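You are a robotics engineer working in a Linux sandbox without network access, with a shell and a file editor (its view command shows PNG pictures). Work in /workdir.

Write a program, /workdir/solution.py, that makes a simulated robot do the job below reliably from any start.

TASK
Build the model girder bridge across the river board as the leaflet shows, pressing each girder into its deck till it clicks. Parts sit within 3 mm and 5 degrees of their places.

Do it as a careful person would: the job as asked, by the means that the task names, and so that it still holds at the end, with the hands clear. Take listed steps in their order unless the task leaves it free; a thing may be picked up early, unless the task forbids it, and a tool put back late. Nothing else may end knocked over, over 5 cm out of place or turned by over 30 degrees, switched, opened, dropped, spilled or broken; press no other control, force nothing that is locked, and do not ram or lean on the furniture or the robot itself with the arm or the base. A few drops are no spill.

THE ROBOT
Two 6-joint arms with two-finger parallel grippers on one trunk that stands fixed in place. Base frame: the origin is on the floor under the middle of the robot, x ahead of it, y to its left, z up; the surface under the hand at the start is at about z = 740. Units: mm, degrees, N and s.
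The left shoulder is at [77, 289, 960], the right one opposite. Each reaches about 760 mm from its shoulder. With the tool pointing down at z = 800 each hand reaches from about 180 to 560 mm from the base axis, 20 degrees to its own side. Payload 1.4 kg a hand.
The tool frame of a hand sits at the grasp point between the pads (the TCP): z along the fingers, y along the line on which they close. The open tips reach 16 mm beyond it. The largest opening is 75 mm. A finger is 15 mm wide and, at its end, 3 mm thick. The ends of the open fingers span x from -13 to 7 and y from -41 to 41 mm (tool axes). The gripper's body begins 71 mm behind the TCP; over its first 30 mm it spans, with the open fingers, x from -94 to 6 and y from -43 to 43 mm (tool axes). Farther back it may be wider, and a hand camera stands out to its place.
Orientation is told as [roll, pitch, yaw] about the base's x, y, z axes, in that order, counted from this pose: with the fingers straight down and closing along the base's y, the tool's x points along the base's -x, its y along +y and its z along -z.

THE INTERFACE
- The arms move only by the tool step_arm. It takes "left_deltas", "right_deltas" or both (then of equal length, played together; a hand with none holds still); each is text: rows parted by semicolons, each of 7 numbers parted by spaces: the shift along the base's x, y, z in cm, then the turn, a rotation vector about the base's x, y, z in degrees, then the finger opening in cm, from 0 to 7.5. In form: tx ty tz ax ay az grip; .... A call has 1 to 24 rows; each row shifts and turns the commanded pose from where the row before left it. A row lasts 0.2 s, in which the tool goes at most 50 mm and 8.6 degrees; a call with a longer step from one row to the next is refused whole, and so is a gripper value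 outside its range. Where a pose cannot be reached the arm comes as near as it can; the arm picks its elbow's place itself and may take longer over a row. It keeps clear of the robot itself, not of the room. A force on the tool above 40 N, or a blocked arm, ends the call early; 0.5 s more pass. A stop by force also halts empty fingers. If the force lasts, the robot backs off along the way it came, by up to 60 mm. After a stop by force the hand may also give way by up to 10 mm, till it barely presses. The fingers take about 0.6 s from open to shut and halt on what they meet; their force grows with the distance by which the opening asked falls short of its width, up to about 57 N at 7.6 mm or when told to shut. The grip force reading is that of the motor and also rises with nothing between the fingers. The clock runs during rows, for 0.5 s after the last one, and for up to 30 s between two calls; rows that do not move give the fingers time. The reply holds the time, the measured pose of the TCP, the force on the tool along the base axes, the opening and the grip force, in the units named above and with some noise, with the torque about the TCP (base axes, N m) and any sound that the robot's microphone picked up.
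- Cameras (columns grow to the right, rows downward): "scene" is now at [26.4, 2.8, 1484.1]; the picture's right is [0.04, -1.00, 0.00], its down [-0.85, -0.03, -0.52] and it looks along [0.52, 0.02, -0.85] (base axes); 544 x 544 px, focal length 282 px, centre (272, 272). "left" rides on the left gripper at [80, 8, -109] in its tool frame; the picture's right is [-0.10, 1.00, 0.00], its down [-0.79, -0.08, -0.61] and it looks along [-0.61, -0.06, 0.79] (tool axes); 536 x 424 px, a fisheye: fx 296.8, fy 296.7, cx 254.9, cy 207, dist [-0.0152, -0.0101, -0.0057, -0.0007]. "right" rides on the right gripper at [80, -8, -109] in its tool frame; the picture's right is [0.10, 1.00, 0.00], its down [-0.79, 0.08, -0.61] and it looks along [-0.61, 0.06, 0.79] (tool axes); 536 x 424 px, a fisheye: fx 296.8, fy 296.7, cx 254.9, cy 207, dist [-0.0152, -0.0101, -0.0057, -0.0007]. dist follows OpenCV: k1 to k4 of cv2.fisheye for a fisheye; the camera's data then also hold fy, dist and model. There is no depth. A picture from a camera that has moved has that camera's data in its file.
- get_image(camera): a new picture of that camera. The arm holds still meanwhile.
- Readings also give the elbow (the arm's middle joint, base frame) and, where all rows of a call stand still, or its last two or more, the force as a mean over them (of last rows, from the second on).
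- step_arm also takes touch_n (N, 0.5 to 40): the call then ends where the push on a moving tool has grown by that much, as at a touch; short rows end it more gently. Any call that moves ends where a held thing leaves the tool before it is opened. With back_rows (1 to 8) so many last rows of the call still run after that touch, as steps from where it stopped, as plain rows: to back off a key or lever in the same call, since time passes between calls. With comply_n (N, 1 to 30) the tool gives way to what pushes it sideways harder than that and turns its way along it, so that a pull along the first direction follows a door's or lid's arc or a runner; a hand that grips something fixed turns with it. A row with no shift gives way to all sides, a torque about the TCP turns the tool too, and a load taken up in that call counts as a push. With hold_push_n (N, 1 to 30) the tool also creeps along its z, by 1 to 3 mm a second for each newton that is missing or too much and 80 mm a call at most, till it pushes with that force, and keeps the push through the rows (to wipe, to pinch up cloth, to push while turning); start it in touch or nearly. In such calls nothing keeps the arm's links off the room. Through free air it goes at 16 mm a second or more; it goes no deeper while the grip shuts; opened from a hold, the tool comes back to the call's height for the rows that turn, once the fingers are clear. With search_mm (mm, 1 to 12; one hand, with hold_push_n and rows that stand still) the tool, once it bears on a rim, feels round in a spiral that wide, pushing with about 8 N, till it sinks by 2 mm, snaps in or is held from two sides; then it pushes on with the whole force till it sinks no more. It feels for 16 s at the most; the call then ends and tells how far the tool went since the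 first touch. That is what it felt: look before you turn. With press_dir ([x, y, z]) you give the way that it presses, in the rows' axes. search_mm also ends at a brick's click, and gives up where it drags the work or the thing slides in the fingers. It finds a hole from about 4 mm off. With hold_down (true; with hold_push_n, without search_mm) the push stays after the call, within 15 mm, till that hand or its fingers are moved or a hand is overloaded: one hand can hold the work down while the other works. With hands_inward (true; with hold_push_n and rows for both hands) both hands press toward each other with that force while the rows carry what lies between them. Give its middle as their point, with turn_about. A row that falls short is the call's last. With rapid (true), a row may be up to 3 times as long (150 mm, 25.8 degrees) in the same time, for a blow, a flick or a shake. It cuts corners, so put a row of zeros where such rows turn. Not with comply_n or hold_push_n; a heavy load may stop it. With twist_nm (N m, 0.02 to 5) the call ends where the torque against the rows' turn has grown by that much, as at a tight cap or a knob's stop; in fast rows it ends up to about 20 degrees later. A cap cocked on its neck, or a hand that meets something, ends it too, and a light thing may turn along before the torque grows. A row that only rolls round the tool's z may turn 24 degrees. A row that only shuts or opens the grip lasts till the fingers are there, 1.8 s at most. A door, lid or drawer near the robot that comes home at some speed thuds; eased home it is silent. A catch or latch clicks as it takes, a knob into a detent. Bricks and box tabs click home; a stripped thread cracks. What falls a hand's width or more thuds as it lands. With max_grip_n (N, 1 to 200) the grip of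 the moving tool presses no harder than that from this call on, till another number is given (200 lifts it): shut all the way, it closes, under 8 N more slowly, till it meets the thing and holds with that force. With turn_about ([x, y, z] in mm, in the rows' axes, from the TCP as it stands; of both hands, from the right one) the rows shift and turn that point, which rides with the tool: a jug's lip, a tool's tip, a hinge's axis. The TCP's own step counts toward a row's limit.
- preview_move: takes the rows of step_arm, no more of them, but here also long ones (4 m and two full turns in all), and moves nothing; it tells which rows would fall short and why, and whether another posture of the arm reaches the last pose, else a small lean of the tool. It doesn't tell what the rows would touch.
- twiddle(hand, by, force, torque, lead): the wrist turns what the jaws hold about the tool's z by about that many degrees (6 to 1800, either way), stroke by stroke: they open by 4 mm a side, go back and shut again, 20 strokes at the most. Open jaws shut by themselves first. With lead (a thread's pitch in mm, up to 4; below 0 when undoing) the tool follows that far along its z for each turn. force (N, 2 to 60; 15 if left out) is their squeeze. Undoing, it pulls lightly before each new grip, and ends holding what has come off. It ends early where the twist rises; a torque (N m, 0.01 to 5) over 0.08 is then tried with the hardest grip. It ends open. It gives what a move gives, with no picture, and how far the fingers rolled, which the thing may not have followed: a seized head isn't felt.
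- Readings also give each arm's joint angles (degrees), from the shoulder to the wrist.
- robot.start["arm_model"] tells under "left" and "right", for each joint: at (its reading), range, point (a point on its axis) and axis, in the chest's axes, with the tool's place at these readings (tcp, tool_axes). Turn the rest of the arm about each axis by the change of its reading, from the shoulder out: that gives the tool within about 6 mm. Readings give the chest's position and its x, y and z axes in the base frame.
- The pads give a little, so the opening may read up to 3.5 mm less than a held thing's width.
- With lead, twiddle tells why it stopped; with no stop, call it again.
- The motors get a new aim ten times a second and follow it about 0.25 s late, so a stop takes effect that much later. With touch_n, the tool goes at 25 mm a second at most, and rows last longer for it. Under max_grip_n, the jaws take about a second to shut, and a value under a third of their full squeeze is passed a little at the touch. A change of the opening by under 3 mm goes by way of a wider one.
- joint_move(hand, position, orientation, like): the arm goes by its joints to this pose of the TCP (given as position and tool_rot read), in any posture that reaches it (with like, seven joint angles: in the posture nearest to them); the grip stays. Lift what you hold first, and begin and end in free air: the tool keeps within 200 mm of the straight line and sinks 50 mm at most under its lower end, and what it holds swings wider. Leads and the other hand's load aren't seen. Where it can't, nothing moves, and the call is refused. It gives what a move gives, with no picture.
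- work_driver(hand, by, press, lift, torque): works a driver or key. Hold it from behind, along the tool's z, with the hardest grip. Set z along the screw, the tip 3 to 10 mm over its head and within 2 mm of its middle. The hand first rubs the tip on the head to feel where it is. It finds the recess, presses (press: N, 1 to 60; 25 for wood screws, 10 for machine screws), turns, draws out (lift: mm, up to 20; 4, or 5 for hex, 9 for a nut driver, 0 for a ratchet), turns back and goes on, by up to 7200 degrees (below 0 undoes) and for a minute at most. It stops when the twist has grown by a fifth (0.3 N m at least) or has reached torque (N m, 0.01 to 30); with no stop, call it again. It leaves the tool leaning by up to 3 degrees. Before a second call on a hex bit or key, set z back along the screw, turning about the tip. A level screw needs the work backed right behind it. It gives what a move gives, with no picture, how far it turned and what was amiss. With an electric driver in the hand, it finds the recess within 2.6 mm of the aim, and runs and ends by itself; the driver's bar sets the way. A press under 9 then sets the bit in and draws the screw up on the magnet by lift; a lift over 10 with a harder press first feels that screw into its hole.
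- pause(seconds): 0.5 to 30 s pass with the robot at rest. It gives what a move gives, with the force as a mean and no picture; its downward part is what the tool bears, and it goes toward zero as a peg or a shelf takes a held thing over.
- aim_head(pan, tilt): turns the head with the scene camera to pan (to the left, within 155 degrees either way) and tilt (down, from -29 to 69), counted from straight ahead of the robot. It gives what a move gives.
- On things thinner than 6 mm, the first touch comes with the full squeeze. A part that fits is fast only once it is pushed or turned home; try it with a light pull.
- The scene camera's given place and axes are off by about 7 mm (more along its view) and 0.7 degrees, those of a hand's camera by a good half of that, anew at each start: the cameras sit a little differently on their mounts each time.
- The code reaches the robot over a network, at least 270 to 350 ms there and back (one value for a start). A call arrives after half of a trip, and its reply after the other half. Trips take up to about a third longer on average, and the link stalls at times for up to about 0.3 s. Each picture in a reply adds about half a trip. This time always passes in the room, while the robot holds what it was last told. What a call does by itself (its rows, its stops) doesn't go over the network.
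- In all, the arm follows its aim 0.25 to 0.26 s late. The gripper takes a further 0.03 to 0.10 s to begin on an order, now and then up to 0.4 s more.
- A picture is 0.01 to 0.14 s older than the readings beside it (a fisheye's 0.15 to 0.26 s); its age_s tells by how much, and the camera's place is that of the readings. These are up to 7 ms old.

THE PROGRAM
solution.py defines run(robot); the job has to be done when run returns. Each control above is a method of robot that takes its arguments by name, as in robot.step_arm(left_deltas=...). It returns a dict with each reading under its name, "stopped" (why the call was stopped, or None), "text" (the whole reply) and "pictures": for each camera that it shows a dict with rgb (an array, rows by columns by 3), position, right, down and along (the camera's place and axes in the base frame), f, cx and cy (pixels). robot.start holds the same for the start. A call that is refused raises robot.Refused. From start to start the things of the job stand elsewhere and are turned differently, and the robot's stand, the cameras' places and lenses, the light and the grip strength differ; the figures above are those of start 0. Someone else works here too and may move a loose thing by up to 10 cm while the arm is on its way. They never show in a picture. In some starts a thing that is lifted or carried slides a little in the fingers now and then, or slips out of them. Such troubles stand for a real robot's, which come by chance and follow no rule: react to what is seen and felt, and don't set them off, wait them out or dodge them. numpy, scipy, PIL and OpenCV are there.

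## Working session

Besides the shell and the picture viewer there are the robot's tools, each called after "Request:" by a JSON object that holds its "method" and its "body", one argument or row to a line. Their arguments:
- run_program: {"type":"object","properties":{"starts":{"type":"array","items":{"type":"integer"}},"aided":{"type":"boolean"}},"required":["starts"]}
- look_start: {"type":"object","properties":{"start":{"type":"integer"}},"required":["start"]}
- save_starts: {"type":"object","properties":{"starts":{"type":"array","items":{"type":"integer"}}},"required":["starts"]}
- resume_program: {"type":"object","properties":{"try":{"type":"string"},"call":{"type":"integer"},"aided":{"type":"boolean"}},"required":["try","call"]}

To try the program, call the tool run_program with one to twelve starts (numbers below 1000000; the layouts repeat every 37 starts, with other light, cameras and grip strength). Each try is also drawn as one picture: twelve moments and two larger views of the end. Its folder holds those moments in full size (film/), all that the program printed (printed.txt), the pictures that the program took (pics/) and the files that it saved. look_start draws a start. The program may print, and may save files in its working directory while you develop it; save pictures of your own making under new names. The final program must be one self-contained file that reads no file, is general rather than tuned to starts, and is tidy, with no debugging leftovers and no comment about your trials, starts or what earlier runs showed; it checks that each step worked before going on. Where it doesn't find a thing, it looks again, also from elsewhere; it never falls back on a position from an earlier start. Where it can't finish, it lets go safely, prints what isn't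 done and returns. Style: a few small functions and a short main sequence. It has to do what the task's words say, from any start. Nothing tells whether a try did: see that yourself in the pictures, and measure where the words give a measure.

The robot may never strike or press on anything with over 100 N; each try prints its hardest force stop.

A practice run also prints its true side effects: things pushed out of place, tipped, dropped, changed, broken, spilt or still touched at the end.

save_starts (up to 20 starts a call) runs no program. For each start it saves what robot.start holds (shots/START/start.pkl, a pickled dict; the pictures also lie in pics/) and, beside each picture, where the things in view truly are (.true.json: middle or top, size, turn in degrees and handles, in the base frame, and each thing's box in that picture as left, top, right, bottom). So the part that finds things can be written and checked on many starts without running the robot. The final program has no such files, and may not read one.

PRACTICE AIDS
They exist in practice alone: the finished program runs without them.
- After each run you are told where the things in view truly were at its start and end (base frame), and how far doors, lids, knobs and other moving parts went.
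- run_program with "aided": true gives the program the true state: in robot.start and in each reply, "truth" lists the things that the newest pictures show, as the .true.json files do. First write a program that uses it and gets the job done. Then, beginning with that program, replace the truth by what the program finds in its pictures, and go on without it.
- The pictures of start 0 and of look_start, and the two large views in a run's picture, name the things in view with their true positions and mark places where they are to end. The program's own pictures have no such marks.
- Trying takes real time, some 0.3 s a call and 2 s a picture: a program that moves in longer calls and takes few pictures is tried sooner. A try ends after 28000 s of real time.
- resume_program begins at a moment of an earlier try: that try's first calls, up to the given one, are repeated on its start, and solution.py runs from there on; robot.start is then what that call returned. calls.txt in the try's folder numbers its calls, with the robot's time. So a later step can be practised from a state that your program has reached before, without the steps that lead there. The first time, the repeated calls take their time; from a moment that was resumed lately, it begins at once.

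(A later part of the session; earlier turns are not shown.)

```bash
cd /workdir; cat src/40_filter.py src/50_arms.py
```

```text
# ---------------------------------------------------------------- the filter

class Frame:
    """A pose that rides on a parent frame and is known to within some spread."""

    def __init__(self, world, parent, local, spread):
        self.world, self.parent, self.local = world, parent, local
        self.slot = np.arange(len(spread)) + len(world.cov)
        world.cov = block_diag(world.cov, np.diag(np.square(spread)))
        world.frames.append(self)

    def pose(self):
        return self.parent.pose() @ self.local if self.parent else self.local

    def motions(self):
        """How the frame moves with each of its own unknowns."""
        return adjoint(self.pose())

    def jacobian(self):
        result = self.parent.jacobian() if self.parent else np.zeros((6, len(self.world.cov)))
        result[:, self.slot] += self.motions()
        return result

    def correct(self, change):
        self.local = self.local @ twist(change)

    def loosen(self, spread):
        self.world.cov[self.slot, self.slot] += np.square(spread)

    def attach(self, parent, spread, local=None):
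        """Puts the frame on another parent: where it is, or at the given place."""
        if local is None:
            local = inv(parent.pose()) @ self.pose() if parent else self.pose()
        self.parent, self.local = parent, local
        self.world.cov[self.slot] = self.world.cov[:, self.slot] = 0
        self.loosen(spread)


class Camera(Frame):
    tint = None


class Body(Frame):
    """A thing with a shape. It counts in pictures and in plans once it is known."""

    def __init__(self, world, name, solids, parent=None):
        super().__init__(world, parent, np.eye(4), np.zeros(6))
        self.name, self.solids, self.known = name, solids, parent is not None
        self.points, self.steps = edge_points(solids, 2.5)


def rough_fit(slopes, strength, reach, prior):
    """A random search, from coarse to fine, for the change that brings most outline points onto edges."""
    some = RANDOM.permutation(len(slopes))[:300]
    _, gains, ways = np.linalg.svd(slopes[some], full_matrices=False)
    ways, gains = ways[:9], gains[:9] / np.sqrt(len(some))
    slopes, prior = slopes[some] @ ways.T, ways @ prior
    mean, cov = np.zeros(len(ways)), np.diag(np.minimum(1, reach / 3 / (gains + 1e-9)) ** 2)
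    for blur in np.geomspace(max(reach / 5, 1.2), 1.2, 6):
        tries = np.vstack([mean, RANDOM.multivariate_normal(mean, cov, 1200, method='cholesky')])
        reward = np.log(.15 + 5 * blur * gaussian_filter1d(strength[some], 2 * blur, axis=1, mode='constant'))
        at = np.clip(2 * (tries @ slopes.T + reach) + .5, 0, strength.shape[1] - 1).astype(int)
        score = .3 * reward[np.arange(len(some)), at].sum(1) - .5 * ((tries - prior) ** 2).sum(1)
        best = tries[np.argsort(-score)[:40]]
        mean, cov = best[:10].mean(0), 1.2 * np.cov(best.T) + .05 * cov
    return mean @ ways


def fine_fit(slopes, offsets, strength, reach, prior, change, fuzz):
    """Draws each outline point to the edges near it. Gives the change, its covariance and each point's support."""
    for window in np.geomspace(min(reach / 2, 3), max(reach / 8, .6), 6):
        pull = strength * np.exp(-.5 * ((offsets - (slopes @ change)[:, None]) / window) ** 2)
        total = pull.sum(1) + 1e-12
        support = total / (total + .15)
        weighted = slopes.T * support / (4 * window ** 2 + fuzz ** 2)
        cov = inv(np.eye(len(prior)) + weighted @ slopes)
        change = cov @ (prior + weighted @ ((pull * offsets).sum(1) / total))
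    return change, cov, support


class World:
    """All frames, and the joint covariance of their errors."""

    def __init__(self):
        self.frames, self.cov = [], np.zeros((0, 0))

    def bodies(self):
        return [frame for frame in self.frames if isinstance(frame, Body) and frame.known]

    def state(self):
        return self.cov.copy(), [(frame.parent, frame.local) for frame in self.frames]

    def restore(self, state):
        self.cov = state[0].copy()
        for frame, (parent, local) in zip(self.frames, state[1]):
            frame.parent, frame.local = parent, local

    def linearise(self, view, bodies):
        """The outline points of the bodies, and how they move across their edges with each unknown."""
        view.place, own, rows = view.camera.pose(), view.camera.jacobian(), []
        scene = list(dict.fromkeys(self.bodies() + bodies))
        for body in bodies:
            points, normals, paint = view.outline(body, scene)
            pixels = view.project(points)
            slope = np.stack([((view.project(points + step) - pixels) * normals).sum(1) * 10 for step in .1 * np.eye(3)], 1)
            slopes = np.hstack([slope, np.radians(np.cross(points, slope))]) @ (body.jacobian() - own)
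            rows.append((points, normals, paint, slopes, .25 * norm(slope, axis=1)))
        return [np.concatenate(column) for column in zip(*rows)]

    def match(self, view, bodies, least=.4):
        """Refines the filter by the bodies' edges in a view, if a large enough share of them fits.

        Gives the number of fitting points beyond that share.
        """
        before = self.state()
        values, vectors = np.linalg.eigh(self.cov)
        root = (vectors * np.sqrt(np.abs(values)))[:, values > 1e-7]
        prior, reach = np.zeros(root.shape[1]), None
        for _ in range(5):
            points, normals, paint, slopes, fuzz = self.linearise(view, bodies)
            if len(points) < 15:
                self.support = np.zeros(15)
                break
            slopes = slopes @ root
            reach = reach or int(np.clip(2.5 * np.percentile(norm(slopes, axis=1), 80), 4, 60))
            offsets, strength = view.edges(points, normals, paint, reach)
            change = rough_fit(slopes, strength, reach, prior) if reach > 5 else np.zeros(len(prior))
            change, cov, self.support = fine_fit(slopes, offsets, strength, reach, prior, change, fuzz)
            for frame in self.frames:
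                frame.correct(root[frame.slot] @ change)
            prior, self.cov = prior - change, root @ cov @ root.T
            if reach == 2:
                break
            reach = max(2, (reach + 2) // 3)
        merit = (self.support - least).sum()
        if merit <= 0:
            self.restore(before)
        view.place = view.camera.pose()
        return merit
# ---------------------------------------------------------------- the arms

AXES = 'zyyyzx'
LINKS = (0, 0, 0), (20, 0, 0), (0, 0, 264), (245, 0, 60), (74, 0, 0), (0, 0, 0)
FLANGE = pose((166.3, 0, -44), spin('y', 90))
LIMITS = np.array([(-140, -80, -58, -83, -83, -113), (140, 110, 83, 83, 83, 113)])
STIFFNESS = np.array([5, 7, 7, .26, .27, .2]) * 1000
WOBBLE = np.array([.15, .2, .2, .35, .35, .35])


@lru_cache(64)
def chain(*joints):
    """The frames of the joints and of the tool, counted from the arm's foot."""
    frames = [np.eye(4)]
    for axis, link, angle in zip(AXES, LINKS, joints):
        frames.append(frames[-1] @ pose(link, spin(axis, angle)))
    return frames[1:] + [frames[-1] @ FLANGE]


def solve(tools):
    """The joint angles for tool poses counted from the arm's foot. Out of reach, the elbow is straight."""
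    row_x, row_y, row_z, _ = np.moveaxis(tools @ inv(FLANGE), (-2, -1), (0, 1))
    pan = np.arctan2(row_y[3], row_x[3])
    ahead, aside = np.cos(pan) * row_x + np.sin(pan) * row_y, np.cos(pan) * row_y - np.sin(pan) * row_x
    pitch = np.arctan2(-row_z[0], ahead[0])
    out, up = ahead[3] - 20 - 74 * np.cos(pitch), row_z[3] + 74 * np.sin(pitch)
    upper, fore = 264, np.hypot(245, 60)
    bend = np.arccos(np.clip((out ** 2 + up ** 2 - upper ** 2 - fore ** 2) / (2 * upper * fore), -1, 1))
    shoulder = np.arctan2(out, up) - np.arctan2(fore * np.sin(bend), upper + fore * np.cos(bend))
    elbow = bend - np.arctan2(245, 60)
    wrist = pitch - shoulder - elbow, np.arcsin(np.clip(aside[0], -1, 1)), np.arctan2(-aside[2], aside[1])
    return np.degrees(np.stack([pan, shoulder, elbow, *wrist], -1))


def feasible(joints):
    """Joint angles within what the arm can do. An elbow that is too straight is bent so that the hand only falls short."""
    excess = np.maximum(LIMITS[0, 2] - 3 - joints[..., 2:3], 0)
    return np.clip(joints + excess * (0, -.49, 1, -.51, 0, 0), LIMITS[0] - 3, LIMITS[1] + 3)


def stride(start, end, pace):
    """How many rows it takes from one pose to the other, at so many mm a row."""
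    return (norm(gap(start, end).reshape(2, 3), axis=1) / (pace, 7.6)).max()


def clearance(points, bodies):
    """How far each set of points keeps from the table and from the bodies, up to 30 mm."""
    result = np.minimum(points[..., 2] - TABLE, 30)
    for body in bodies:
        result = np.minimum(result, distance(carry(inv(body.pose()), points), body.solids))
    return result.min(-1)


def load_points(tools, points):
    return points @ tools[:, :3, :3].mT + tools[:, None, :3, 3]


def hand_points(tools, opening):
    """Points all over the hand, for each of the tool poses."""
    return load_points(tools, HAND_SKIN + HAND_JAWS * np.reshape(opening, (-1, 1, 1)))


def hand_room(tools, opening, bodies):
    """The clearance of the hand in each pose. Girders could pass between its points, so theirs are tried as well."""
    girders = np.vstack([np.zeros(3)] + [carry(body.pose(), body.points[::11]) for body in bodies if body.name == 'girder'])
    inside = distance((girders - tools[:, None, :3, 3]) @ tools[:, :3, :3], hand_shape(0)[12:]).min(1)
    return np.minimum(inside, clearance(hand_points(tools, opening), bodies))


class Arm(Frame):
    """The true pose of a hand: the joint readings plus the errors of the arm's mount and of its joints."""

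    def __init__(self, world, robot, name, side):
        self.robot, self.name, self.side = robot, name, side
        self.foot = pose((60, 300 * side, 960))
        mount = Frame(world, None, self.foot, (4, 4, 4, 1.2, 1.2, 1.2))
        super().__init__(world, mount, np.zeros(18), np.r_[[2] * 6, WOBBLE, [.6] * 6])
        self.hand = Body(world, 'hand', hand_shape(75), self)
        self.links = [Body(world, 'link', solids, self) for solids in link_shapes()]
        self.joints = self.held = self.other = None
        self.read(robot.start)
        self.rest, self.opening = self.joints, 75
        self.bracket = inv(self.foot @ chain(*self.joints)[-1]) @ camera_pose(robot.start['pictures'][name])
        self.camera = Camera(world, self, self.bracket, (3, 3, 4, .4, .4, .4))

    @staticmethod
    def blend(joints):
        """How the unknowns add up to each joint's error: a fixed part, a wandering one and one that goes with the roll."""
        roll = np.radians(joints[5])
        return np.hstack([np.eye(6), np.eye(6), np.kron([np.sin(roll), np.cos(roll)], np.eye(6)[:, 3:])])

    def frames(self):
        return self.parent.pose() @ chain(*self.joints + self.blend(self.joints) @ self.local)

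    def pose(self):
        return self.frames()[-1]

    def screws(self):
        return np.array([adjoint(frame)[:, 3 + 'xyz'.index(axis)] for frame, axis in zip(self.frames(), AXES)]).T

    def motions(self):
        return self.screws() @ self.blend(self.joints)

    def correct(self, change):
        self.local = self.local + change

    def note(self, reading):
        """Takes in a read tool pose. The farther the joints have gone, the less of their wandering is known."""
        joints = solve(inv(self.foot) @ reading)
        if self.joints is not None:
            travel = np.abs(joints - self.joints)
            kept, slot, cov = np.exp(-(travel + travel.mean()) / 20), self.slot[6:12], self.world.cov
            self.local = self.local * np.r_[np.ones(6), kept, np.ones(6)]
            cov[slot] *= kept[:, None]
            cov[:, slot] *= kept
            cov[slot, slot] += (1 - kept ** 2) * WOBBLE ** 2
        self.joints = joints

    def read(self, reply):
        self.note(pose(reply[self.name + '_position'], spin('xyz', reply[self.name + '_tool_rot']) @ DOWN))
        self.width, self.force = reply[self.name + '_grip_width'], np.array(reply[self.name + '_ft_force'])
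        self.hand.solids, frames = hand_shape(round(self.width)), chain(*self.joints)
        for link, frame in zip(self.links, frames[2:]):
            link.local = inv(frames[-1]) @ frame

    def joints_for(self, tools):
        """The joint readings at which the tool truly has these poses."""
        joints = solve(inv(self.parent.pose()) @ tools)
        roll = np.radians(joints[..., 5:])
        fixed, wandering, sine, cosine = np.split(self.local, (6, 12, 15))
        return joints - fixed - wandering - np.sin(roll) * np.r_[0, 0, 0, sine] - np.cos(roll) * np.r_[0, 0, 0, cosine]

    def margin(self, tools):
        joints = self.joints_for(tools)
        return np.minimum(joints - LIMITS[0], LIMITS[1] - joints).min(-1)

    def rows(self, tools):
        rows = [np.r_[gap(a, b), self.opening] / (10, 10, 10, 1, 1, 1, 10) for a, b in zip(tools, tools[1:])]
        return {self.name + '_deltas': ';'.join(' '.join(f'{value:.4f}' for value in row) for row in rows)}

    def play(self, way, **options):
        """Sends the command along a list of joint angles."""
        tools, way = [chain(*self.rest)[-1]], feasible(np.array(way))
        for start, end in zip([self.rest, *way], [*way, way[-1]]):
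            count = int(stride(tools[-1], chain(*end)[-1], 45)) + 1
            tools += [chain(*joints)[-1] for joints in np.linspace(start, end, count + 1)[1:]]
        self.rest = way[-1]
        for first in range(0, len(tools) - 1, 24):
            reply = self.robot.step_arm(**self.rows(tools[first:first + 25]), **options)
            self.world.read(reply)
            if reply['stopped'] or 'out of reach' in reply['text']:
                self.rest = self.joints
                raise Trouble(f'the {self.name} arm was {reply["stopped"] or "sent out of reach"}')

    def way(self, goal, count, arch=(0, 0, 0)):
        """Joint angles that ease from the present command to the goal, in an arch that keeps off the robot's body."""
        phase = np.pi * np.arange(count + 1)[:, None] / count
        joints = self.rest + (goal - self.rest) * (1 - np.cos(phase)) / 2
        tools = pose(np.sin(phase) * arch) @ np.array([chain(*each)[-1] for each in joints])
        tools[:, 0, 3] = np.maximum(tools[:, 0, 3], min(*tools[[0, -1], 0, 3], 340))
        return feasible(solve(tools[1:]))

    def go(self, goal, arch=(0, 0, 0), pace=40):
        goal = feasible(goal)
        tools = [chain(*joints)[-1] for joints in self.way(goal, 20, arch)]
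        self.play(self.way(goal, int(21 * max(stride(a, b, pace) for a, b in zip(tools, tools[1:]))) + 1, arch))

    def reach(self, tool):
        """A short move that allows for the lag that the arm now has behind its command."""
        self.go(self.joints_for(tool) + self.rest - self.joints, pace=20)

    def relax(self):
        """Takes the command back to where the arm is, so that it presses no more."""
        self.go(self.joints, pace=20)

    def feel(self):
        """Makes sure that the hand is free. The straighter the arm, the more of the read force is mere friction."""
        if norm(self.force) * np.cos(np.radians(self.joints[2] - 14)) > 16:
            raise Trouble(f'the {self.name} hand bears on something')

    def move(self, tool, within=2):
        """A short move through free air, repeated against sag and friction till the fingertips are there."""
        for _ in range(4):
            self.reach(tool)
            self.feel()
            miss = gap(self.pose(), tool)
            if norm(miss[:3]) + .7 * norm(miss[3:]) < within:
                break
        self.rest = self.joints

    def slide(self, tool):
        """A straight move through free air."""
        start, change = self.pose(), gap(self.pose(), tool)
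        count = int(norm(change[:3]) / 12) + 1
        tools = [pose(start[:3, 3] + change[:3] * share, twist(change * share)[:3, :3] @ start[:3, :3])
                 for share in np.arange(1, count + 1) / count]
        self.play(self.joints_for(np.array(tools)) + self.rest - self.joints)
        self.feel()
        self.rest = self.joints

    def obstacles(self):
        return self.world.obstacles() + [body for body in self.world.bodies() if body.parent is self.other]

    def lack(self, way):
        """By how much the hand and its load come nearer to things along a way than they should."""
        others, share, errors = self.obstacles(), np.linspace(0, 1, len(way)), self.blend(way[-1]) @ self.local
        load = carry(self.held.local, self.held.points[::3]) if self.held else np.zeros((1, 3))
        tools = self.parent.pose() @ np.array([chain(*joints + errors)[-1] for joints in way])
        rooms = np.minimum(hand_room(tools, max(self.width, self.opening), others), clearance(load_points(tools, load), others))
        wanted = np.minimum(22, np.minimum(rooms[0] + 80 * share, rooms[-1] + 80 - 80 * share))
        return (wanted - rooms).max()

    def passes(self, way):
        """Asks the robot whether it could follow a way."""
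        tools = [chain(*joints)[-1] for joints in [self.rest, *way]]
        return 'fall short' not in self.robot.preview_move(**self.rows(tools))['text']

    def arches(self, goal, lowest):
        """The arches toward a goal, the best first: the small ones that clear everything, then those that nearly do."""
        arches = grid((0, -50, -120, 60), (0, 90 * self.side), (0, 30, 60, 100, 150, 210))
        narrow = []
        for arch in arches[np.argsort(norm(arches, axis=1))] + (0, 0, lowest):
            narrow.append((self.lack(self.way(goal, 32, arch)), *arch))
            if narrow[-1][0] < 4:
                yield narrow.pop()[1:]
        yield from (arch for lack, *arch in sorted(narrow) if lack < 25)

    def swing(self, *tools):
        """A long move to the first of the poses to which there is a clear way."""
        for tool in tools:
            goal = feasible(self.joints_for(tool))
            for arch in itertools.islice(self.arches(goal, min(norm(gap(self.pose(), tool)[:3]) / 6, 40)), 6):
                if self.passes(self.way(goal, 24, arch)):
                    self.go(goal, arch)
                    self.rest = self.joints
                    return
        raise Trouble(f'the {self.name} arm finds no way')

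    def grip(self, opening, force=200):
        self.opening = min(opening, 75)
        self.play([self.rest] * 4, max_grip_n=force)

    def grips(self, part, grasp):
        width = part.kind.widths[grasp]
        return max(width - 5, 1) < self.width < width + 3

    def holds(self):
        return bool(self.held) and self.grips(self.held, self.held.grasp)

    def strain(self, point, force):
        """How far the joints give way under a force that the hand exerts at a point."""
        screws = self.screws()
        return (np.degrees(screws[:3].T) + np.cross(screws[3:].T, point)) @ force / STIFFNESS
```

```bash
cd /workdir; cat src/60_site.py src/65_seeing.py src/70_plan.py
```

```text
# ---------------------------------------------------------------- the parts and how they can be held

PAD = np.array([-2, 0, 8])
ACROSS, ALONG, UPRIGHT = spin('z', 90), np.eye(3), spin('x', 90)
MASONRY = 'abutment', 'footing', 'pier'


def tipped(axis, rise, angles=(90,)):
    return [pose((0, 0, rise), spin(axis, angle * sign)) for angle in angles for sign in SIGNS]


def peg_pinches(x, y, z, cost=6):
    return [((x, y, z + 12.5), spin('z', yaw), 6, cost) for yaw in range(0, 180, 30)]


def pinches(closing, width, cost, xs, ys, zs):
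    """Places for the pads: the point between them, the turn that takes y to their line, the width and a cost."""
    return [(point, closing, width, cost + norm(point[:2]) / 30) for point in grid(xs, ys, zs)]


def clashes(grasps, skin):
    """For each two grasps: a cost that grows as the gap between the pieces of the hands narrows, as they come and go."""
    ways = unit(np.delete(grid(*[range(-2, 3)] * 3), 62, 0)).astype(np.float32)
    pieces = HAND_SKIN[:, 2] >= -44, (HAND_SKIN[:, 2] <= -44) & (HAND_SKIN[:, 0] < 7), (HAND_SKIN[:, 2] < -90) & (HAND_SKIN[:, 0] > -15)
    sweep = np.maximum(-50 * grasps[:, :3, 2] @ ways.T, 0)
    reaches = [((skin[:, piece] @ ways.T).max(1) + sweep).astype(np.float32) for piece in pieces]
    room = -np.max([(one[:, None] + other[:, ::-1]).min(-1) for one in reaches for other in reaches], 0)
    return np.where(room > 8, np.maximum(22 - room, 0) / 2, np.inf)


class Kind:
    """A sort of part: its shape, how it can lie, how deep it goes onto its seat and all the ways to hold it."""

    def __init__(self, name, solids, depth, firm, loose=(), tumbles=(), turns=(0, 180)):
        self.name, self.solids, self.depth, self.tumbles, self.turns = name, solids, depth, tumbles, turns
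        self.squeeze = 200 if name == 'girder' else 22
        self.level = TABLE + {'deck': 10, 'bracing': 10, 'river board': 0, 'rack': 0}.get(name, 3)
        angles = grid(range(0, 360, 10), (0, 180))
        every = [*firm, *loose]
        tools = np.vstack([pose(point, closing @ spin('yz', angles)) @ pose(-PAD) for point, closing, *_ in every])
        widths, costs = np.repeat([pinch[2:] for pinch in every], len(angles), axis=0).T
        openings = np.minimum(widths + (9 if name in ('deck', 'bracing') else 14), 75)
        skin, points = hand_points(tools, openings), edge_points(solids, 5)[0]
        room = distance(skin, solids).min(1)
        for opening in set(openings):
            some = (room > .7) & (openings == opening)
            room[some] = np.minimum(room[some], distance(load_points(inv(tools[some]), points), hand_shape(opening)).min(1, initial=30))
        free, costs = room > .7, costs + 4 * np.maximum(3 - room, 0)
        self.grasps, self.widths, self.openings, self.costs = tools[free], widths[free], openings[free], costs[free]
        self.firm, self.doubts = np.flatnonzero(free) < len(firm) * len(angles), np.zeros((2, free.sum()))
        self.clash = clashes(self.grasps, skin[free])


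def kit():
    """The kinds of things, by name."""
    kinds = [
        Kind('river board', river_shape(), 0, peg_pinches(-22, 0, 20),
             pinches(spin('y', -15) @ ACROSS, 0, 0, [-88], [0], [18])),
        Kind('rack', rack_shape(), 0, pinches(ACROSS, 16.5, 0, (-75, -25), [0], [20])),
        Kind('abutment', abutment_shape(), 10, pinches(ALONG, 40, 0, (-22, 0, 22), [0], [42]),
             pinches(UPRIGHT, 56, 1, (-24, 24), [-10], [28]) + pinches(UPRIGHT, 66, 1, (-24, 24), [13], [33])
             + peg_pinches(0, -8, 56.5) + peg_pinches(0, -8, 57.4, 12), tipped('x', 20), [0]),
        Kind('footing', footing_shape(), 10, pinches(ALONG, 42, 0, (-20, 0, 20), [0], [15]),
             peg_pinches(-22, 0, 20) + peg_pinches(22, 0, 20)),
        Kind('pier', pier_shape(), 9, pinches(ALONG, 34, 0, (-18, 0, 18), [0], [25]),
             pinches(UPRIGHT, 36, 1, (-22, 22), [0], [18]) + peg_pinches(0, -8.7, 36) + peg_pinches(0, 8.7, 36),
             tipped('x', 17)),
        Kind('deck', deck_shape(), 9, pinches(ACROSS, 58, 0, [0], (-55, -15, 15, 55), [12.5])),
        Kind('girder', girder_shape(), 8,
             pinches(ACROSS, 5, 0, [0], (-47, -24, 0, 24, 47), [67]) + pinches(UPRIGHT, 11, 8, [0], (-26, 26), [67.5]),
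             pinches(ACROSS, 4.4, 2, [0], (-62, 62), [47]) + pinches(UPRIGHT, 65, 1, (-9.5, 9.5), (-20, 20), [40.5]),
             tipped('y', 2.5, (20, 45, 68, 90))),
        Kind('bracing', bracing_shape(), 8, pinches(ACROSS, 58, 0, [0], (-25, 0, 25), [11])
             + pinches(ALONG, 5.8, 6, [0], [0], [11]) + pinches(ACROSS, 9, 8, (-23.6, 23.6), (-24, 24), [11]))]
    return {kind.name: kind for kind in kinds}


class Part(Body):
    def __init__(self, world, kind):
        super().__init__(world, kind.name, kind.solids)
        self.kind, self.seated, self.clicked = kind, False, False
        self.grasp = self.tried = self.home = None

    def doubt_grasp(self):
        """Makes the grasp last tried, and those from about the same direction, less likely to be chosen."""
        if self.tried:
            side, grasp = self.tried
            self.kind.doubts[side] += 3 * (self.kind.grasps[:, :3, 2] @ self.kind.grasps[grasp, :3, 2] > .95)

    def group(self):
        """The part with all that rides on it."""
        return [self] + [body for body in self.world.bodies() if body.parent is self]


class Site(World):
    """The robot and the kit on the table."""

    def __init__(self, robot):
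        super().__init__()
        self.robot, self.mishaps = robot, 0
        self.arms = [Arm(self, robot, 'right', -1), Arm(self, robot, 'left', 1)]
        self.arms[1].other, self.arms[0].other = self.arms
        self.head = Camera(self, Frame(self, None, np.eye(4), np.zeros(6)), np.eye(4), (5, 5, 8, .5, .5, .5))
        counts = {'abutment': 2, 'deck': 2, 'girder': 4, 'bracing': 2}
        self.parts = {name: [Part(self, kind) for _ in range(counts.get(name, 1))] for name, kind in kit().items()}
        (self.river,), (self.rack,) = self.parts['river board'], self.parts['rack']
        self.stand = Body(self, 'stand', [block(0, 0, 324, 860, 790, 893, 'black')]
                          + [block(60, 300 * side, 130, 130, 890, 990, 'black') for side in SIGNS])
        self.leaflet = Body(self, 'leaflet', [block(220, 0, 200, 460, 0, 300, 'other')])
        self.leaflet.local, self.part = flat(700, 0, TABLE), self.river

    def read(self, reply):
        self.part.clicked |= self.part.name == 'girder' and ('snap' in reply['text'] or 'click' in reply['text'])
        for arm in self.arms:
            arm.read(reply)

    def arm_at(self, y):
        return self.arms[int(y > 0)]

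    def obstacles(self, *but):
        resting = [body for body in self.bodies() if not isinstance(body.parent, Arm) and body not in but]
        return resting + [self.stand, self.leaflet]
# ---------------------------------------------------------------- looking and finding

SIGHT = np.array([-.36, 0, .93])


def look(arm):
    picture = arm.robot.get_image(camera=arm.name)['pictures'][arm.name]
    arm.camera.loosen((.03, .03, .03, .01, .01, .01))
    return View(picture, arm.camera, arm.hand.solids[:12])


def effort(arm, tools, back=50):
    """The cost of hand poses that can also be left upward and backward. It grows toward the joints' limits."""
    margin = np.min([arm.margin(each) for each in (tools, raised(tools, 30), backed(tools, back))], 0)
    return np.where(margin > 0, 8 * np.exp(-np.abs(margin) / 7), np.inf)


def parked(arm):
    return norm(arm.pose()[:3, 3] - (270, 440 * arm.side, 975)) < 30


def park(arm):
    if not parked(arm):
        arm.swing(flat(270, 440 * arm.side, 975, 35 * arm.side) @ pose(turn=DOWN))


def make_way(arm):
    if not arm.other.held:
        park(arm.other)


def obscurity(arm, tools, part):
    """From 0 to 2 for each hand pose: how edge-on its camera sees a part, plus how much of it the other arm hides."""
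    points = carry(part.pose(), part.points[::len(part.points) // 24])
    sights = (tools @ arm.bracket)[:, None, :3, 3] - points
    lines = points[:, None] + sights[:, :, None] * np.linspace(.1, .8, 12)[:, None]
    hidden = clearance(lines, [arm.other.hand, *arm.other.links]) < 0
    return 1 - np.abs(unit(sights) @ part.pose()[:3, 0]).mean(1) + hidden.mean(1)


def gaze(arm, point, way, lean=0, turn=0, held=None):
    """Turns a hand's camera on a point from some way off, with about the wished lean and turn. A mishap varies them."""
    make_way(arm)
    lean, turn = (lean, turn) + RANDOM.uniform(-1, 1, 2) * (25, 60) * bool(arm.world.mishaps)
    heading = np.degrees(np.arctan2(*(point - arm.foot[:3, 3])[1::-1]))
    leans, turns, ways = grid(range(-30, 60, 10), range(-90, 91, 15), way * np.array([1, 1.2, 1.5])).T
    tools = pose(point, spin('yz', np.c_[-leans, heading + turns]) @ DOWN) @ pose(-arm.bracket[:3, 3] - np.outer(ways, SIGHT))
    cost = effort(arm, tools) + np.abs(leans - lean) / 10 + np.abs(turns - turn) / 20 + 10 * ways / way
    cost += 30 - hand_room(tools, 75, arm.obstacles()) + np.maximum(860 - tools[:, 2, 3], 0)
    if held:
        cost += 15 * obscurity(arm, tools, held)
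    if cost.min() == np.inf:
        raise Trouble('a place is out of sight')
    arm.opening = 75
    arm.swing(*tools[np.argsort(cost)[:min((cost < np.inf).sum(), 12):3]])
    return arm


def guesses(site, view, part, middle, radius, rests):
    """The likeliest places of a part near a point, by the colours that its faces would cover."""
    shapes = [(inv(part.pose()) @ body.pose(), body.solids) for body in part.group()]
    faces = [(carry(local, points), normals @ local[:3, :3].T, paint)
             for local, solids in shapes for points, normals, paint in [face_points(solids, 400 // len(shapes))]]
    points, normals, paint = map(np.concatenate, zip(*faces))
    odds = view.odds([body for body in site.bodies() if body not in part.group() + [site.river]])

    def places(tries):
        return pose(np.c_[tries[:, :2], np.zeros(len(tries))], spin('z', tries[:, 2:3])) @ rests[tries[:, 3].astype(int)]

    def best(tries, count, blur):
        evidence = np.log(.1 + cv2.GaussianBlur(odds, (0, 0), blur))
        seen = (inv(view.place) @ places(tries)).astype(np.float32)
        spots = points.astype(np.float32) @ seen[:, :3, :3].mT + seen[:, None, :3, 3]
        facing = -(normals.astype(np.float32) @ seen[:, :3, :3].mT * spots).sum(-1) / norm(spots, axis=-1) ** 3
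        score = (np.maximum(facing, 0) * evidence[(*view.index(view.pixels(spots)), paint)]).sum(1)
        tries, kept = tries[np.argsort(-score)], []
        while len(tries) and len(kept) < count:
            kept.append(tries[0])
            tries = tries[(np.abs(tries - tries[0]) > (15, 15, 25, .5)).any(1)]
        return np.array(kept)

    offsets = np.linspace(-radius, radius, int(radius / 8) + 2)
    tries = grid(middle[0] + offsets, middle[1] + offsets, range(-80, 360 // len(part.kind.turns) - 80, 20), range(len(rests)))
    for count, spread in (40, 6), (20, 3), (12, 1.5):
        tries = best(tries, count, spread / 2)
        tries = np.vstack([tries] + [tries + RANDOM.normal(size=tries.shape) * (spread, spread, spread, 0) for _ in range(40)])
    return places(best(tries, 6, .7))


def has_room(site, part):
    """Whether a part, where it is thought to be, is clear of the things that are known."""
    others = site.obstacles(*part.group())
    twins = [norm(middle_of(other) - middle_of(part)) < 12 for other in others if other.name == part.name]
    return not any(twins) and clearance(carry(part.pose(), part.points), others) > -8


def choose(site, view, part, options, least):
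    """Fits a part to a view from each of the options (place, spread, trust) and keeps the best fit, if there is one."""
    before, best, state = site.state(), 0, site.state()
    for place, spread, trust in options:
        if place is None:
            part.loosen(spread)
        else:
            part.attach(None, spread, place)
        merit = site.match(view, part.group(), least)
        merit -= (1 - trust) * (merit + 20)
        if merit > best and (place is None or has_room(site, part)):
            best, state = merit, site.state()
        site.restore(before)
    site.restore(state)
    return bool(best > 0)


def stays(part):
    """The options that a part is where it was, or has slid on its support or between the pads."""
    normal = np.abs(part.local[1 if isinstance(part.parent, Arm) else 2, :3])
    spread = np.r_[1.1 - normal, .1 + normal]
    return [(None, .1 * spread, 1), (None, 2 * spread, .9)] + [(None, 7 * spread, .8)] * (not part.seated)


def see(site, view, part):
    """Brings the place of a part up to date. Tells whether it is about where it was thought to be."""
    return choose(site, view, part, stays(part), .3 if part.parent or part in (site.river, site.rack) else .35)


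def find(site, view, part, middle, radius):
    """Looks for a part all over a region of a view. Tells whether it was found."""
    board = part in (site.river, site.rack)
    by_water = not board and norm(site.river.pose()[:2, 3] - middle[:2]) < 240
    heights = (part.kind.level, TABLE + 20) if by_water or part.name == 'girder' else (part.kind.level,)
    spread = (4, 4, .5, .1, .1, 2) if board else [4] * 6
    options = stays(part) * part.known + [(part.pose(), spread, .8)] * (not part.known)
    for rests, trust in ([np.eye(4)], .8), (part.kind.tumbles, .7):
        rests = np.array([raised(rest, height) for rest in rests for height in heights])
        options += [(place, spread, trust) for place in guesses(site, view, part, middle, radius, rests)] if len(rests) else []
    return choose(site, view, part, options, .44)


def middle_of(part):
    return carry(part.pose(), part.points.mean(0))


def gaze_at(site, part):
    middle = middle_of(part)
    view = look(gaze(site.arm_at(middle[1]), middle, 150 + np.ptp(part.points[:, 1]) / 2, 15))
    see(site, view, site.river)
    return view


def search(site, parts):
    """Looks for the unknown ones among the parts, ever farther from where they should be, and each find again from near."""
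    missing = [part for part in parts if not part.known]
    spots = grid(range(260, 660, 95), range(-540, 620, 105))
    spots = missing and spots[np.argsort(norm(spots - middle_of(missing[0])[:2], axis=1))[:24]].tolist()
    for spot in spots:
        view = look(gaze(site.arm_at(spot[1]), np.r_[spot, TABLE + 10], 320))
        see(site, view, site.river)
        for part in missing:
            part.known = find(site, view, part, np.array(spot), 170)
        for part in [part for part in missing if part.known]:
            view, part.known = gaze_at(site, part), False
            part.known = find(site, view, part, middle_of(part), 90)
        missing = [part for part in missing if not part.known]
        if not missing:
            return
# ---------------------------------------------------------------- planning

def hold_costs(site, part, places, back=50):
    """The cost of holding a part, for each arm, each of the places and each grasp."""
    tools = places[:, None] @ part.kind.grasps
    costs = np.array([effort(arm, tools, back) for arm in site.arms])
    costs += np.maximum(TABLE + 105 - (tools @ site.arms[0].bracket)[..., 2, 3], 0) / 8
    able = costs.min(0) < np.inf
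    openings = np.broadcast_to(part.kind.openings, able.shape)[able]
    for way in 0, 40:
        room = hand_room(backed(tools[able], way), openings, site.obstacles(part))
        costs[:, able] += np.where(room > -3, 5 * np.exp(-np.abs(room) / 4) - 10 * np.minimum(room, 0), np.inf)
    return costs


def meeting_costs(site, part, places):
    """The same for a handover, where each wrist should keep to its own side."""
    wrists = backed(places[:, None] @ part.kind.grasps, 170)[..., 1, 3]
    return hold_costs(site, part, places) + [np.maximum(90 - arm.side * wrists, 0) / 8 for arm in site.arms]


class Route:
    """The best ways to bring a part to its seat: straight, by a rest on the water, or from hand to hand.

    For each arm and grasp, `options` has the cost of the remaining way by each stop, and `onward` the least of them.
    """

    def __init__(self, site, part, base, seat):
        kind, river = part.kind, site.river.pose()
        seats = np.array([seat @ flat(0, 0, 0, turn) for turn in kind.turns])
        rests = np.array([flat(-20, y, 20, yaw) for y, yaw in grid((-90, 90), range(0, 360, 30))])[:24 * (kind.name in MASONRY)]
        turns = grid((0, -90, 90), range(0, 360, 30))
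        meetings = pose((max(river[0, 3] - 150, 340), 0, 890), spin('yz', turns)) @ pose(-part.points.mean(0))
        self.stops = [(what, place) for what, places in (('seat', seats), ('rest', rests), ('meeting', meetings)) for place in places]
        seat = hold_costs(site, part, base.pose() @ seats, 25) + np.where(kind.firm, kind.doubts[:, None], np.inf)
        rest = hold_costs(site, part, river @ rests)
        meeting = meeting_costs(site, part, meetings) + np.abs(turns[:, :1]) / 30
        self.onward = seat.min(1) + kind.costs
        for _ in range(2):
            retake = (rest + self.onward[:, None]).min((0, 2))[:, None]
            takeover = [[(kind.clash[:, cost < np.inf] + cost[cost < np.inf]).min(1, initial=np.inf) for cost in costs]
                        for costs in (meeting + self.onward[:, None])[::-1]]
            self.options = np.hstack([seat, rest + retake + 10, meeting + takeover + 12])
            self.onward = self.options.min(1) + kind.costs + kind.doubts
```

```bash
cd /workdir; cat src/80_skills.py src/85_boards.py src/87_mishaps.py src/90_job.py
```

```text
# ---------------------------------------------------------------- taking and placing

def check(site, eyes, *parts, wary=False, lenient=False):
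    """Brings the places of the parts up to date by the given hands' cameras.

    If wary, it also looks round for loose parts. If lenient, they may be out of sight.
    """
    if any(arm.held and not arm.holds() for arm in site.arms):
        raise Trouble(f'the {site.part.name} slipped out of the fingers')
    views = [look(arm) for arm in eyes]
    for part in parts:
        before = part.pose()
        seen = [wary and not part.parent and find(site, view, part, middle_of(part), 110) or see(site, view, part)
                for view in views]
        moved = norm(gap(before, part.pose())[:3]) > 20 and not isinstance(part.parent, Arm)
        if moved or not (any(seen) or lenient or part.seated or part.parent is site.rack):
            raise Trouble(f'the {part.name} is not where it was')


def watch(part):
    """Brings the free hand to where its camera sees the held part from the side."""
    return gaze(part.parent.other, middle_of(part), 250, 30, held=part)


def cheapest(site, part, costs):
    """The arm and the grasp with the least cost."""
    if costs.min() == np.inf:
        raise Trouble(f'the {part.name} cannot be reached')
    side, grasp = part.tried = np.unravel_index(costs.argmin(), costs.shape)
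    return site.arms[side], grasp


def guide(site, arm, part, grasp):
    """Guides the open hand onto a part by eye."""
    def tool(way):
        return backed(part.pose() @ part.kind.grasps[grasp], way)

    make_way(arm)
    arm.opening = part.kind.openings[grasp]
    arm.swing(tool(50))
    aims = [site.rack, part] if part.parent is site.rack else [part]
    check(site, [arm], *aims, wary=True)
    for way in 22, 0:
        arm.move(tool(way))
        check(site, [arm], *aims, lenient=not way or bool(part.parent))
    arm.move(tool(0))


def pinch(site, arm, part, grasp):
    guide(site, arm, part, grasp)
    arm.grip(0, part.kind.squeeze)
    if not arm.grips(part, grasp):
        raise Trouble(f'the fingers missed the {part.name}')


def let_go(arm):
    """Opens the hand and draws it back."""
    arm.relax()
    arm.held = None
    arm.grip(arm.width + 16)
    tools = [backed(arm.pose(), way) for way in (55, 45, 35, 27)]
    arm.slide(next((tool for tool in tools if arm.margin(tool) > 0), tools[-1]))


def pick(site, part, costs):
    """Takes a part from where it lies, or from the other hand."""
    arm, grasp = cheapest(site, part, costs)
    pinch(site, arm, part, grasp)
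    part.attach(arm, 1.5)
    arm.held, part.grasp = part, grasp
    if arm.other.held:
        let_go(arm.other)
    else:
        arm.slide(raised(arm.pose(), 28))
    if part.name != 'girder':
        check(site, [arm], part)


class Landing:
    """The setting down of a held part onto a place on a base."""

    def __init__(self, site, part, base, place, depth):
        self.site, self.part, self.base, self.place, self.depth = site, part, base, place, depth
        self.arm, self.eyes, self.aim = part.parent, [part.parent], np.zeros(2)

    def tool(self, height, aside=(0, 0), tilt=(0, 0)):
        return self.base.pose() @ self.place @ pose((*self.aim + aside, height), spin('xy', tilt)) @ inv(self.part.local)

    def pushing(self, tool, force):
        """The command under which the part, at this tool pose, presses down with a force."""
        return self.arm.joints_for(tool) + self.arm.strain((tool @ self.part.local)[:3, 3], (0, 0, -force))

    def miss(self, eyes):
        """Looks how far the part is off its place."""
        check(self.site, eyes, *dict.fromkeys([self.site.river, self.base, self.part]))
        return gap(np.eye(4), inv(self.base.pose() @ self.place) @ self.part.pose())

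    def approach(self):
        make_way(self.arm)
        self.arm.swing(self.tool(self.depth + 22))
        if self.part.name not in MASONRY:
            self.eyes.insert(0, watch(self.part))
        check(self.site, self.eyes[:1], self.site.river, self.part, wary=True)

    def hover(self, height, *slant):
        self.arm.slide(self.tool(height + 8, *slant))
        self.miss(self.eyes)
        for above in 4.5, 2, 0:
            self.arm.move(self.tool(height + above, *slant), 99)

    def lower(self):
        self.hover(self.depth + 1.5)
        self.arm.go(self.arm.joints_for(self.tool(-4)), pace=3)

    def feed(self, side):
        """Lowers a girder lightly: straight, or tilted to a side and drawn along till its tabs catch in their slots."""
        ahead = abs(side) * np.sign(self.part.local[2, 1])
        drag, tilt = 2 * np.array([side, ahead]), np.array([-2.5 * ahead, 5 * side])
        low = self.depth + 2.4 * abs(side)
        self.hover(low + 1.5, -drag, tilt)
        tools = (self.tool(low, -drag, tilt), self.tool(low - 1, 1.5 * drag, tilt),
                 self.tool(self.depth - 2, 1.5 * drag, tilt * (0, 1)), self.tool(self.depth - 3))
        keys = [self.arm.rest] + [self.pushing(tool, 1.7) for tool in tools]
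        self.arm.play(np.vstack([np.linspace(a, b, 4 + 2 * abs(side))[1:] for a, b in zip(keys, keys[1:])]))

    def press(self):
        """Presses a girder down, harder and harder, till it clicks or is seen to be all the way down."""
        self.aim = np.zeros(2)
        for force in 3, 7, 14:
            if not self.part.clicked:
                self.arm.go(self.pushing(self.tool(0), force), pace=5)
        self.part.clicked = self.part.clicked or self.miss(self.eyes[:1])[2] < 1.8

    def settle(self, attempt):
        """One try at getting the part all the way down. A miss shifts the aim of the next."""
        girder = self.part.name == 'girder'
        side = (0, 1, 0, -1)[attempt % 4] * girder
        self.feed(side) if girder else self.lower()
        miss = np.zeros(6) if self.part.clicked else self.miss(self.eyes[:1])
        if girder and miss[2] < self.depth - .5:
            self.press()
        elif not side:
            self.aim = np.clip(.6 * (self.aim - miss[:2]), -1.5, 1.5)
        self.arm.relax()
        return self.part.clicked if girder else miss[2] < 2.5

    def release(self):
        """Lets go, and makes sure that the part has stayed behind."""
        arm, part, hold = self.arm, self.part, self.part.local
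        part.attach(self.site.river, 1)
        let_go(arm)
        try:
            self.miss(self.eyes[:1])
        except Trouble:
            arm.grip(0, part.kind.squeeze)
            if arm.grips(part, part.grasp):
                arm.held = part
                part.attach(arm, 3, hold)
            raise


def set_down(site, part, base, place, depth):
    landing = Landing(site, part, base, place, depth)
    landing.approach()
    if not any(landing.settle(attempt) for attempt in range(10)):
        raise Trouble(f'the {part.name} does not go onto its place')
    landing.release()


def hand_over(site, part, route, place):
    giver = part.parent
    make_way(giver)
    giver.swing(place @ inv(part.local))
    check(site, [watch(part)], part)
    costs = meeting_costs(site, part, part.pose()[None])[:, 0] + route.onward + part.kind.clash[part.grasp]
    costs[site.arms.index(giver)] = np.inf
    pick(site, part, costs)


def filled(site, name, base, seat):
    """Whether a part sits right on a seat. If so, it counts as built in from now on."""
    for part in site.parts[name]:
        for turn in part.kind.turns:
            place = base.pose() @ seat @ flat(0, 0, 0, turn)
            near = (norm(gap(place, part.pose()).reshape(2, 3), axis=1) < (2.7 + 3 * part.clicked, 4)).all()
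            if near and part.known and not isinstance(part.parent, Arm) and (part.clicked or name != 'girder'):
                part.attach(site.river, .3, inv(site.river.pose()) @ place)
                part.seated = True
                return True
    return False


def install(site, name, base, seat):
    """Brings the handiest part of a kind to a seat on a base."""
    def pick_costs(part):
        return hold_costs(site, part, part.pose()[None])[:, 0] + route.onward

    if not any(arm.held for arm in site.arms):
        search(site, site.parts[name])
    if filled(site, name, base, seat):
        return
    parts = [part for part in site.parts[name] if part.known and not (part.seated or part.clicked)]
    if not parts:
        raise Trouble(f'no {name} was found')
    route = Route(site, parts[0], base, seat)
    site.part = part = min(parts, key=lambda part: -1 if isinstance(part.parent, Arm) else pick_costs(part).min())
    if part.parent is site.rack and pick_costs(part).min() > route.onward.min() + 35:
        shift(site, site.rack, max(site.rack.pose()[0, 3] - 28, 400))
        site.part = part
    for _ in range(5):
        if not isinstance(part.parent, Arm):
            pick(site, part, pick_costs(part))
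        stop, place = route.stops[route.options[site.arms.index(part.parent), :, part.grasp].argmin()]
        if stop == 'meeting':
            hand_over(site, part, route, place)
        elif stop == 'rest':
            set_down(site, part, site.river, place, 0)
            part.attach(None, 1)
        else:
            set_down(site, part, base, place, part.kind.depth)
            break
    if not filled(site, name, base, seat):
        raise Trouble(f'the {name} does not sit right')
# ---------------------------------------------------------------- moving the boards

def drag(site, arm, board, goal):
    """Slides a board along x step by step, with a force that grows while it sticks."""
    start, way, force = arm.pose(), np.sign(goal - board.pose()[0, 3]), 1.5
    for _ in range(24):
        before, step = arm.pose(), min(way * (goal - board.pose()[0, 3]), 9 - 3 * way)
        if step < 2.5:
            return
        tool = pose((before[0, 3] - start[0, 3] + way * step, 0, 0)) @ start
        arm.go(arm.joints_for(tool) + arm.strain(before[:3, 3], force * np.array([way, 0, .25 * (way > 0)])), pace=20)
        moved = gap(before, arm.pose())[:3] * (1, 1, 0)
        force = min(force + 1.5 * (way * moved[0] < step / 2), 13)
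        board.local = pose(moved) @ board.local
        board.loosen((2, 2, 0, 0, 0, .5))
        check(site, [arm], board)


def shift(site, board, *goals):
    """Slides a board to each of the goals in turn. It is held by a peg or a rail, or else pushed at its side."""
    kind, site.part, way = board.kind, board, goals[0] - board.pose()[0, 3]
    costs = hold_costs(site, board, board.pose()[None])[:, 0] + kind.costs + kind.doubts
    costs += [effort(arm, pose((way, 0, 0)) @ board.pose() @ kind.grasps) for arm in site.arms]
    if board is site.river:
        costs += np.where(kind.firm == (way < 0), 5 * np.abs(kind.grasps[:, 0, 1]) + 3 * kind.grasps[:, 2, 2], np.inf)
    arm, grasp = cheapest(site, board, costs)
    (pinch if kind.firm[grasp] else guide)(site, arm, board, grasp)
    for goal in goals:
        drag(site, arm, board, goal)
    let_go(arm)
    if abs(board.pose()[0, 3] - goals[-1]) > 14:
        raise Trouble(f'the {board.name} does not slide')


def river_limit(site):
    """The farthest x of the river board at which each arm still reaches the far girder of its own span."""
    girder, home = site.parts['girder'][0], site.river.home
    for x in range(556, 520, -3):
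        seats = pose((x - home[0, 3], 0, 0)) @ home @ [flat(23.5, 92 * side, 78) for side in SIGNS]
        costs = (hold_costs(site, girder, seats, 25) + girder.kind.costs)[..., girder.kind.firm].min(-1)
        if costs.diagonal().max() < 6 or x < home[0, 3] - 82:
            break
    return x


def draw_near(site, board, wish, limit):
    """Draws a far board toward the wished x, and a little back again to leave room beside it.

    It goes no farther from its place than it may stay, unless it would then lie beyond the limit.
    """
    goal = min(max(board.home[0, 3] - 43, wish), limit)
    if board.known and board.pose()[0, 3] > min(goal + 12, limit + 3):
        shift(site, board, goal - 13, goal)


def put_back(site, board):
    if board.known and board.pose()[0, 3] < board.home[0, 3] - 48:
        shift(site, board, board.home[0, 3] - 32)
# ---------------------------------------------------------------- mishaps

def relocate(site, part):
    part.attach(None, 2)
    part.known = find(site, gaze_at(site, part), part, middle_of(part), 120) or part is site.river
    return part.known


def give_up_rack(site):
    """Without the rack, its girders have to be looked for one by one."""
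    for girder in site.rack.group()[1:]:
        girder.attach(None, 2)
        girder.known = False


def lay_aside(site, arm):
    """Puts the held part down on a free spot nearby."""
    points = carry(arm.held.pose(), arm.held.points[::3])
    shifts = grid(range(-200, 1, 40), range(-160, 161, 40), [TABLE + 14 - points[:, 2].min()])
    tools = pose(shifts) @ arm.pose()
    room = np.minimum(hand_room(tools, arm.width, site.obstacles()), clearance(points + shifts[:, None], site.obstacles()))
    tool = tools[(effort(arm, tools) - room + norm(shifts, axis=1) / 100).argmin()]
    arm.swing(raised(tool, 30))
    arm.slide(raised(tool, -8))
    let_go(arm)


def recover(site):
    """Brings the hands clear after a mishap and looks for the part in work.

    If a hand still holds it, it is only lifted; after several mishaps in a row it is put down, to be taken anew.
    """
    part = site.part
    part.doubt_grasp()
    for arm in site.arms:
        if arm.opening < 75 and (part.clicked or not arm.holds()):
            let_go(arm)
    for arm in site.arms:
        if arm.held:
            arm.relax()
            arm.slide(raised(arm.pose(), 25))
            if site.mishaps % 5:
                return
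            lay_aside(site, arm)
    if site.rack in (part, part.parent) and not relocate(site, site.rack):
        give_up_rack(site)
    elif not (part.seated or part.parent is site.rack and see(site, gaze_at(site, part), part)):
        relocate(site, part)


def persist(site, action, *jobs):
    """Does an action for each job. After a mishap it recovers and tries again, with empty hands on another job first."""
    waiting = list(jobs)
    while waiting:
        try:
            if site.mishaps:
                recover(site)
                if not any(arm.held for arm in site.arms):
                    waiting.append(waiting.pop(0))
            action(site, *waiting[0])
            waiting, site.mishaps = waiting[1:], 0
        except Trouble as trouble:
            site.mishaps += 1
            if site.mishaps > 14:
                raise
            print(f'Trying again: {trouble}.')


def withdraw(site):
    """Empties both hands and takes them away from the work."""
    for arm in site.arms:
        with suppress(Trouble):
            if arm.holds() and not arm.held.clicked:
                lay_aside(site, arm)
        with suppress(Trouble):
            if arm.held or arm.opening == 0:
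                let_go(arm)
            park(arm)
# ---------------------------------------------------------------- the job

def get_bearings(site):
    """Measures where each camera sits on its hand, finds the river board, and learns each arm's errors from it."""
    river = site.river
    for arm in site.arms:
        site.match(View(site.robot.start['pictures'][arm.name], arm.camera), [arm.hand], .2)
    for arm in site.arms:
        park(arm)
    for pan, tilt in (0, 55), (15, 50), (-15, 60):
        site.robot.aim_head(pan=pan, tilt=tilt)
        picture = site.robot.get_image(camera='scene')['pictures']['scene']
        site.head.parent.local = camera_pose(picture)
        river.known = find(site, View(picture, site.head), river, (550, 0), 200)
        if river.known:
            break
    else:
        raise Trouble('the river board was not found')
    site.leaflet.local = pose(river.pose()[:3, 3])
    for arm in site.arms:
        for y, way, lean, turn in (40, 330, 10, 0), (150, 220, 10, -50), (150, 220, 10, 50), (90, 200, 40, 0):
            see(site, look(gaze(arm, carry(river.pose(), (0, y * arm.side, 20)), way, lean, turn)), river)
    river.home = river.pose()


def survey(site, names, x, y):
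    """Finds the loose parts of some kinds, starting where the kit keeps them beside the river board."""
    parts = [part for name in names for part in site.parts[name] if not part.known]
    for part in parts:
        part.local = site.river.home @ pose((x, y, 0))
    search(site, parts)


def find_rack(site):
    for x, girder in zip((-75, -25, 25, 75), site.parts['girder']):
        girder.attach(site.rack, (.5, 2, .3, .2, 1.5, .3), flat(x, 0, 7))
        girder.known = True
    survey(site, ['rack'], -100, -370)
    site.rack.home = site.rack.pose()
    if not site.rack.known:
        give_up_rack(site)


def inspect(site):
    """Looks over the whole bridge with both hands."""
    unseen = [part for parts in site.parts.values() for part in parts if part.seated]
    for arm in site.arms:
        for y, lean in (50, 45), (140, 20):
            view = look(gaze(arm, carry(site.river.pose(), (0, y * arm.side, 90)), 260, lean))
            see(site, view, site.river)
            unseen = [part for part in unseen if not see(site, view, part)]
    if unseen:
        raise Trouble(f'the {unseen[0].name} is not seen in its place')


def build(site):
    """The steps of the leaflet: abutments and footing, pier, decks, far girders, near girders, bracings."""
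    def girders(x):
        return [('girder', deck, flat(x * np.sign(deck.local[0, 0]), 0, 2)) for deck in decks]

    river, rack = site.river, site.rack
    persist(site, draw_near, (river, 535, river_limit(site)))
    persist(site, find_rack, ())
    persist(site, survey, (['deck', 'bracing'], -200, 0), (MASONRY, -130, 370))
    persist(site, install, ('abutment', river, flat(0, -182.6, 20, 180)), ('abutment', river, flat(0, 182.6, 20)),
            ('footing', river, flat(0, 0, 20)))
    persist(site, install, ('pier', river, flat(0, 0, 40)))
    persist(site, install, *[('deck', river, flat(0, 92 * sign, 76)) for sign in SIGNS])
    decks = sorted(site.parts['deck'], key=lambda deck: -deck.pose()[:2, 3] @ (1, .05))
    persist(site, install, *girders(23.5))
    persist(site, draw_near, (rack, 475, 483))
    persist(site, install, *girders(-23.5))
    persist(site, install, *[('bracing', deck, flat(0, 0, 75)) for deck in decks])
    persist(site, put_back, [rack], [river])


def run(robot):
    site = Site(robot)
    try:
        get_bearings(site)
        build(site)
        inspect(site)
        print('The bridge is built.')
    except (Trouble, robot.Refused) as trouble:
        missing = [part.name for parts in list(site.parts.values())[2:] for part in parts if not part.seated]
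        print(f'Stopped, as {trouble}. Not yet built in: {", ".join(missing) or "nothing"}.')
    finally:
        withdraw(site)
```

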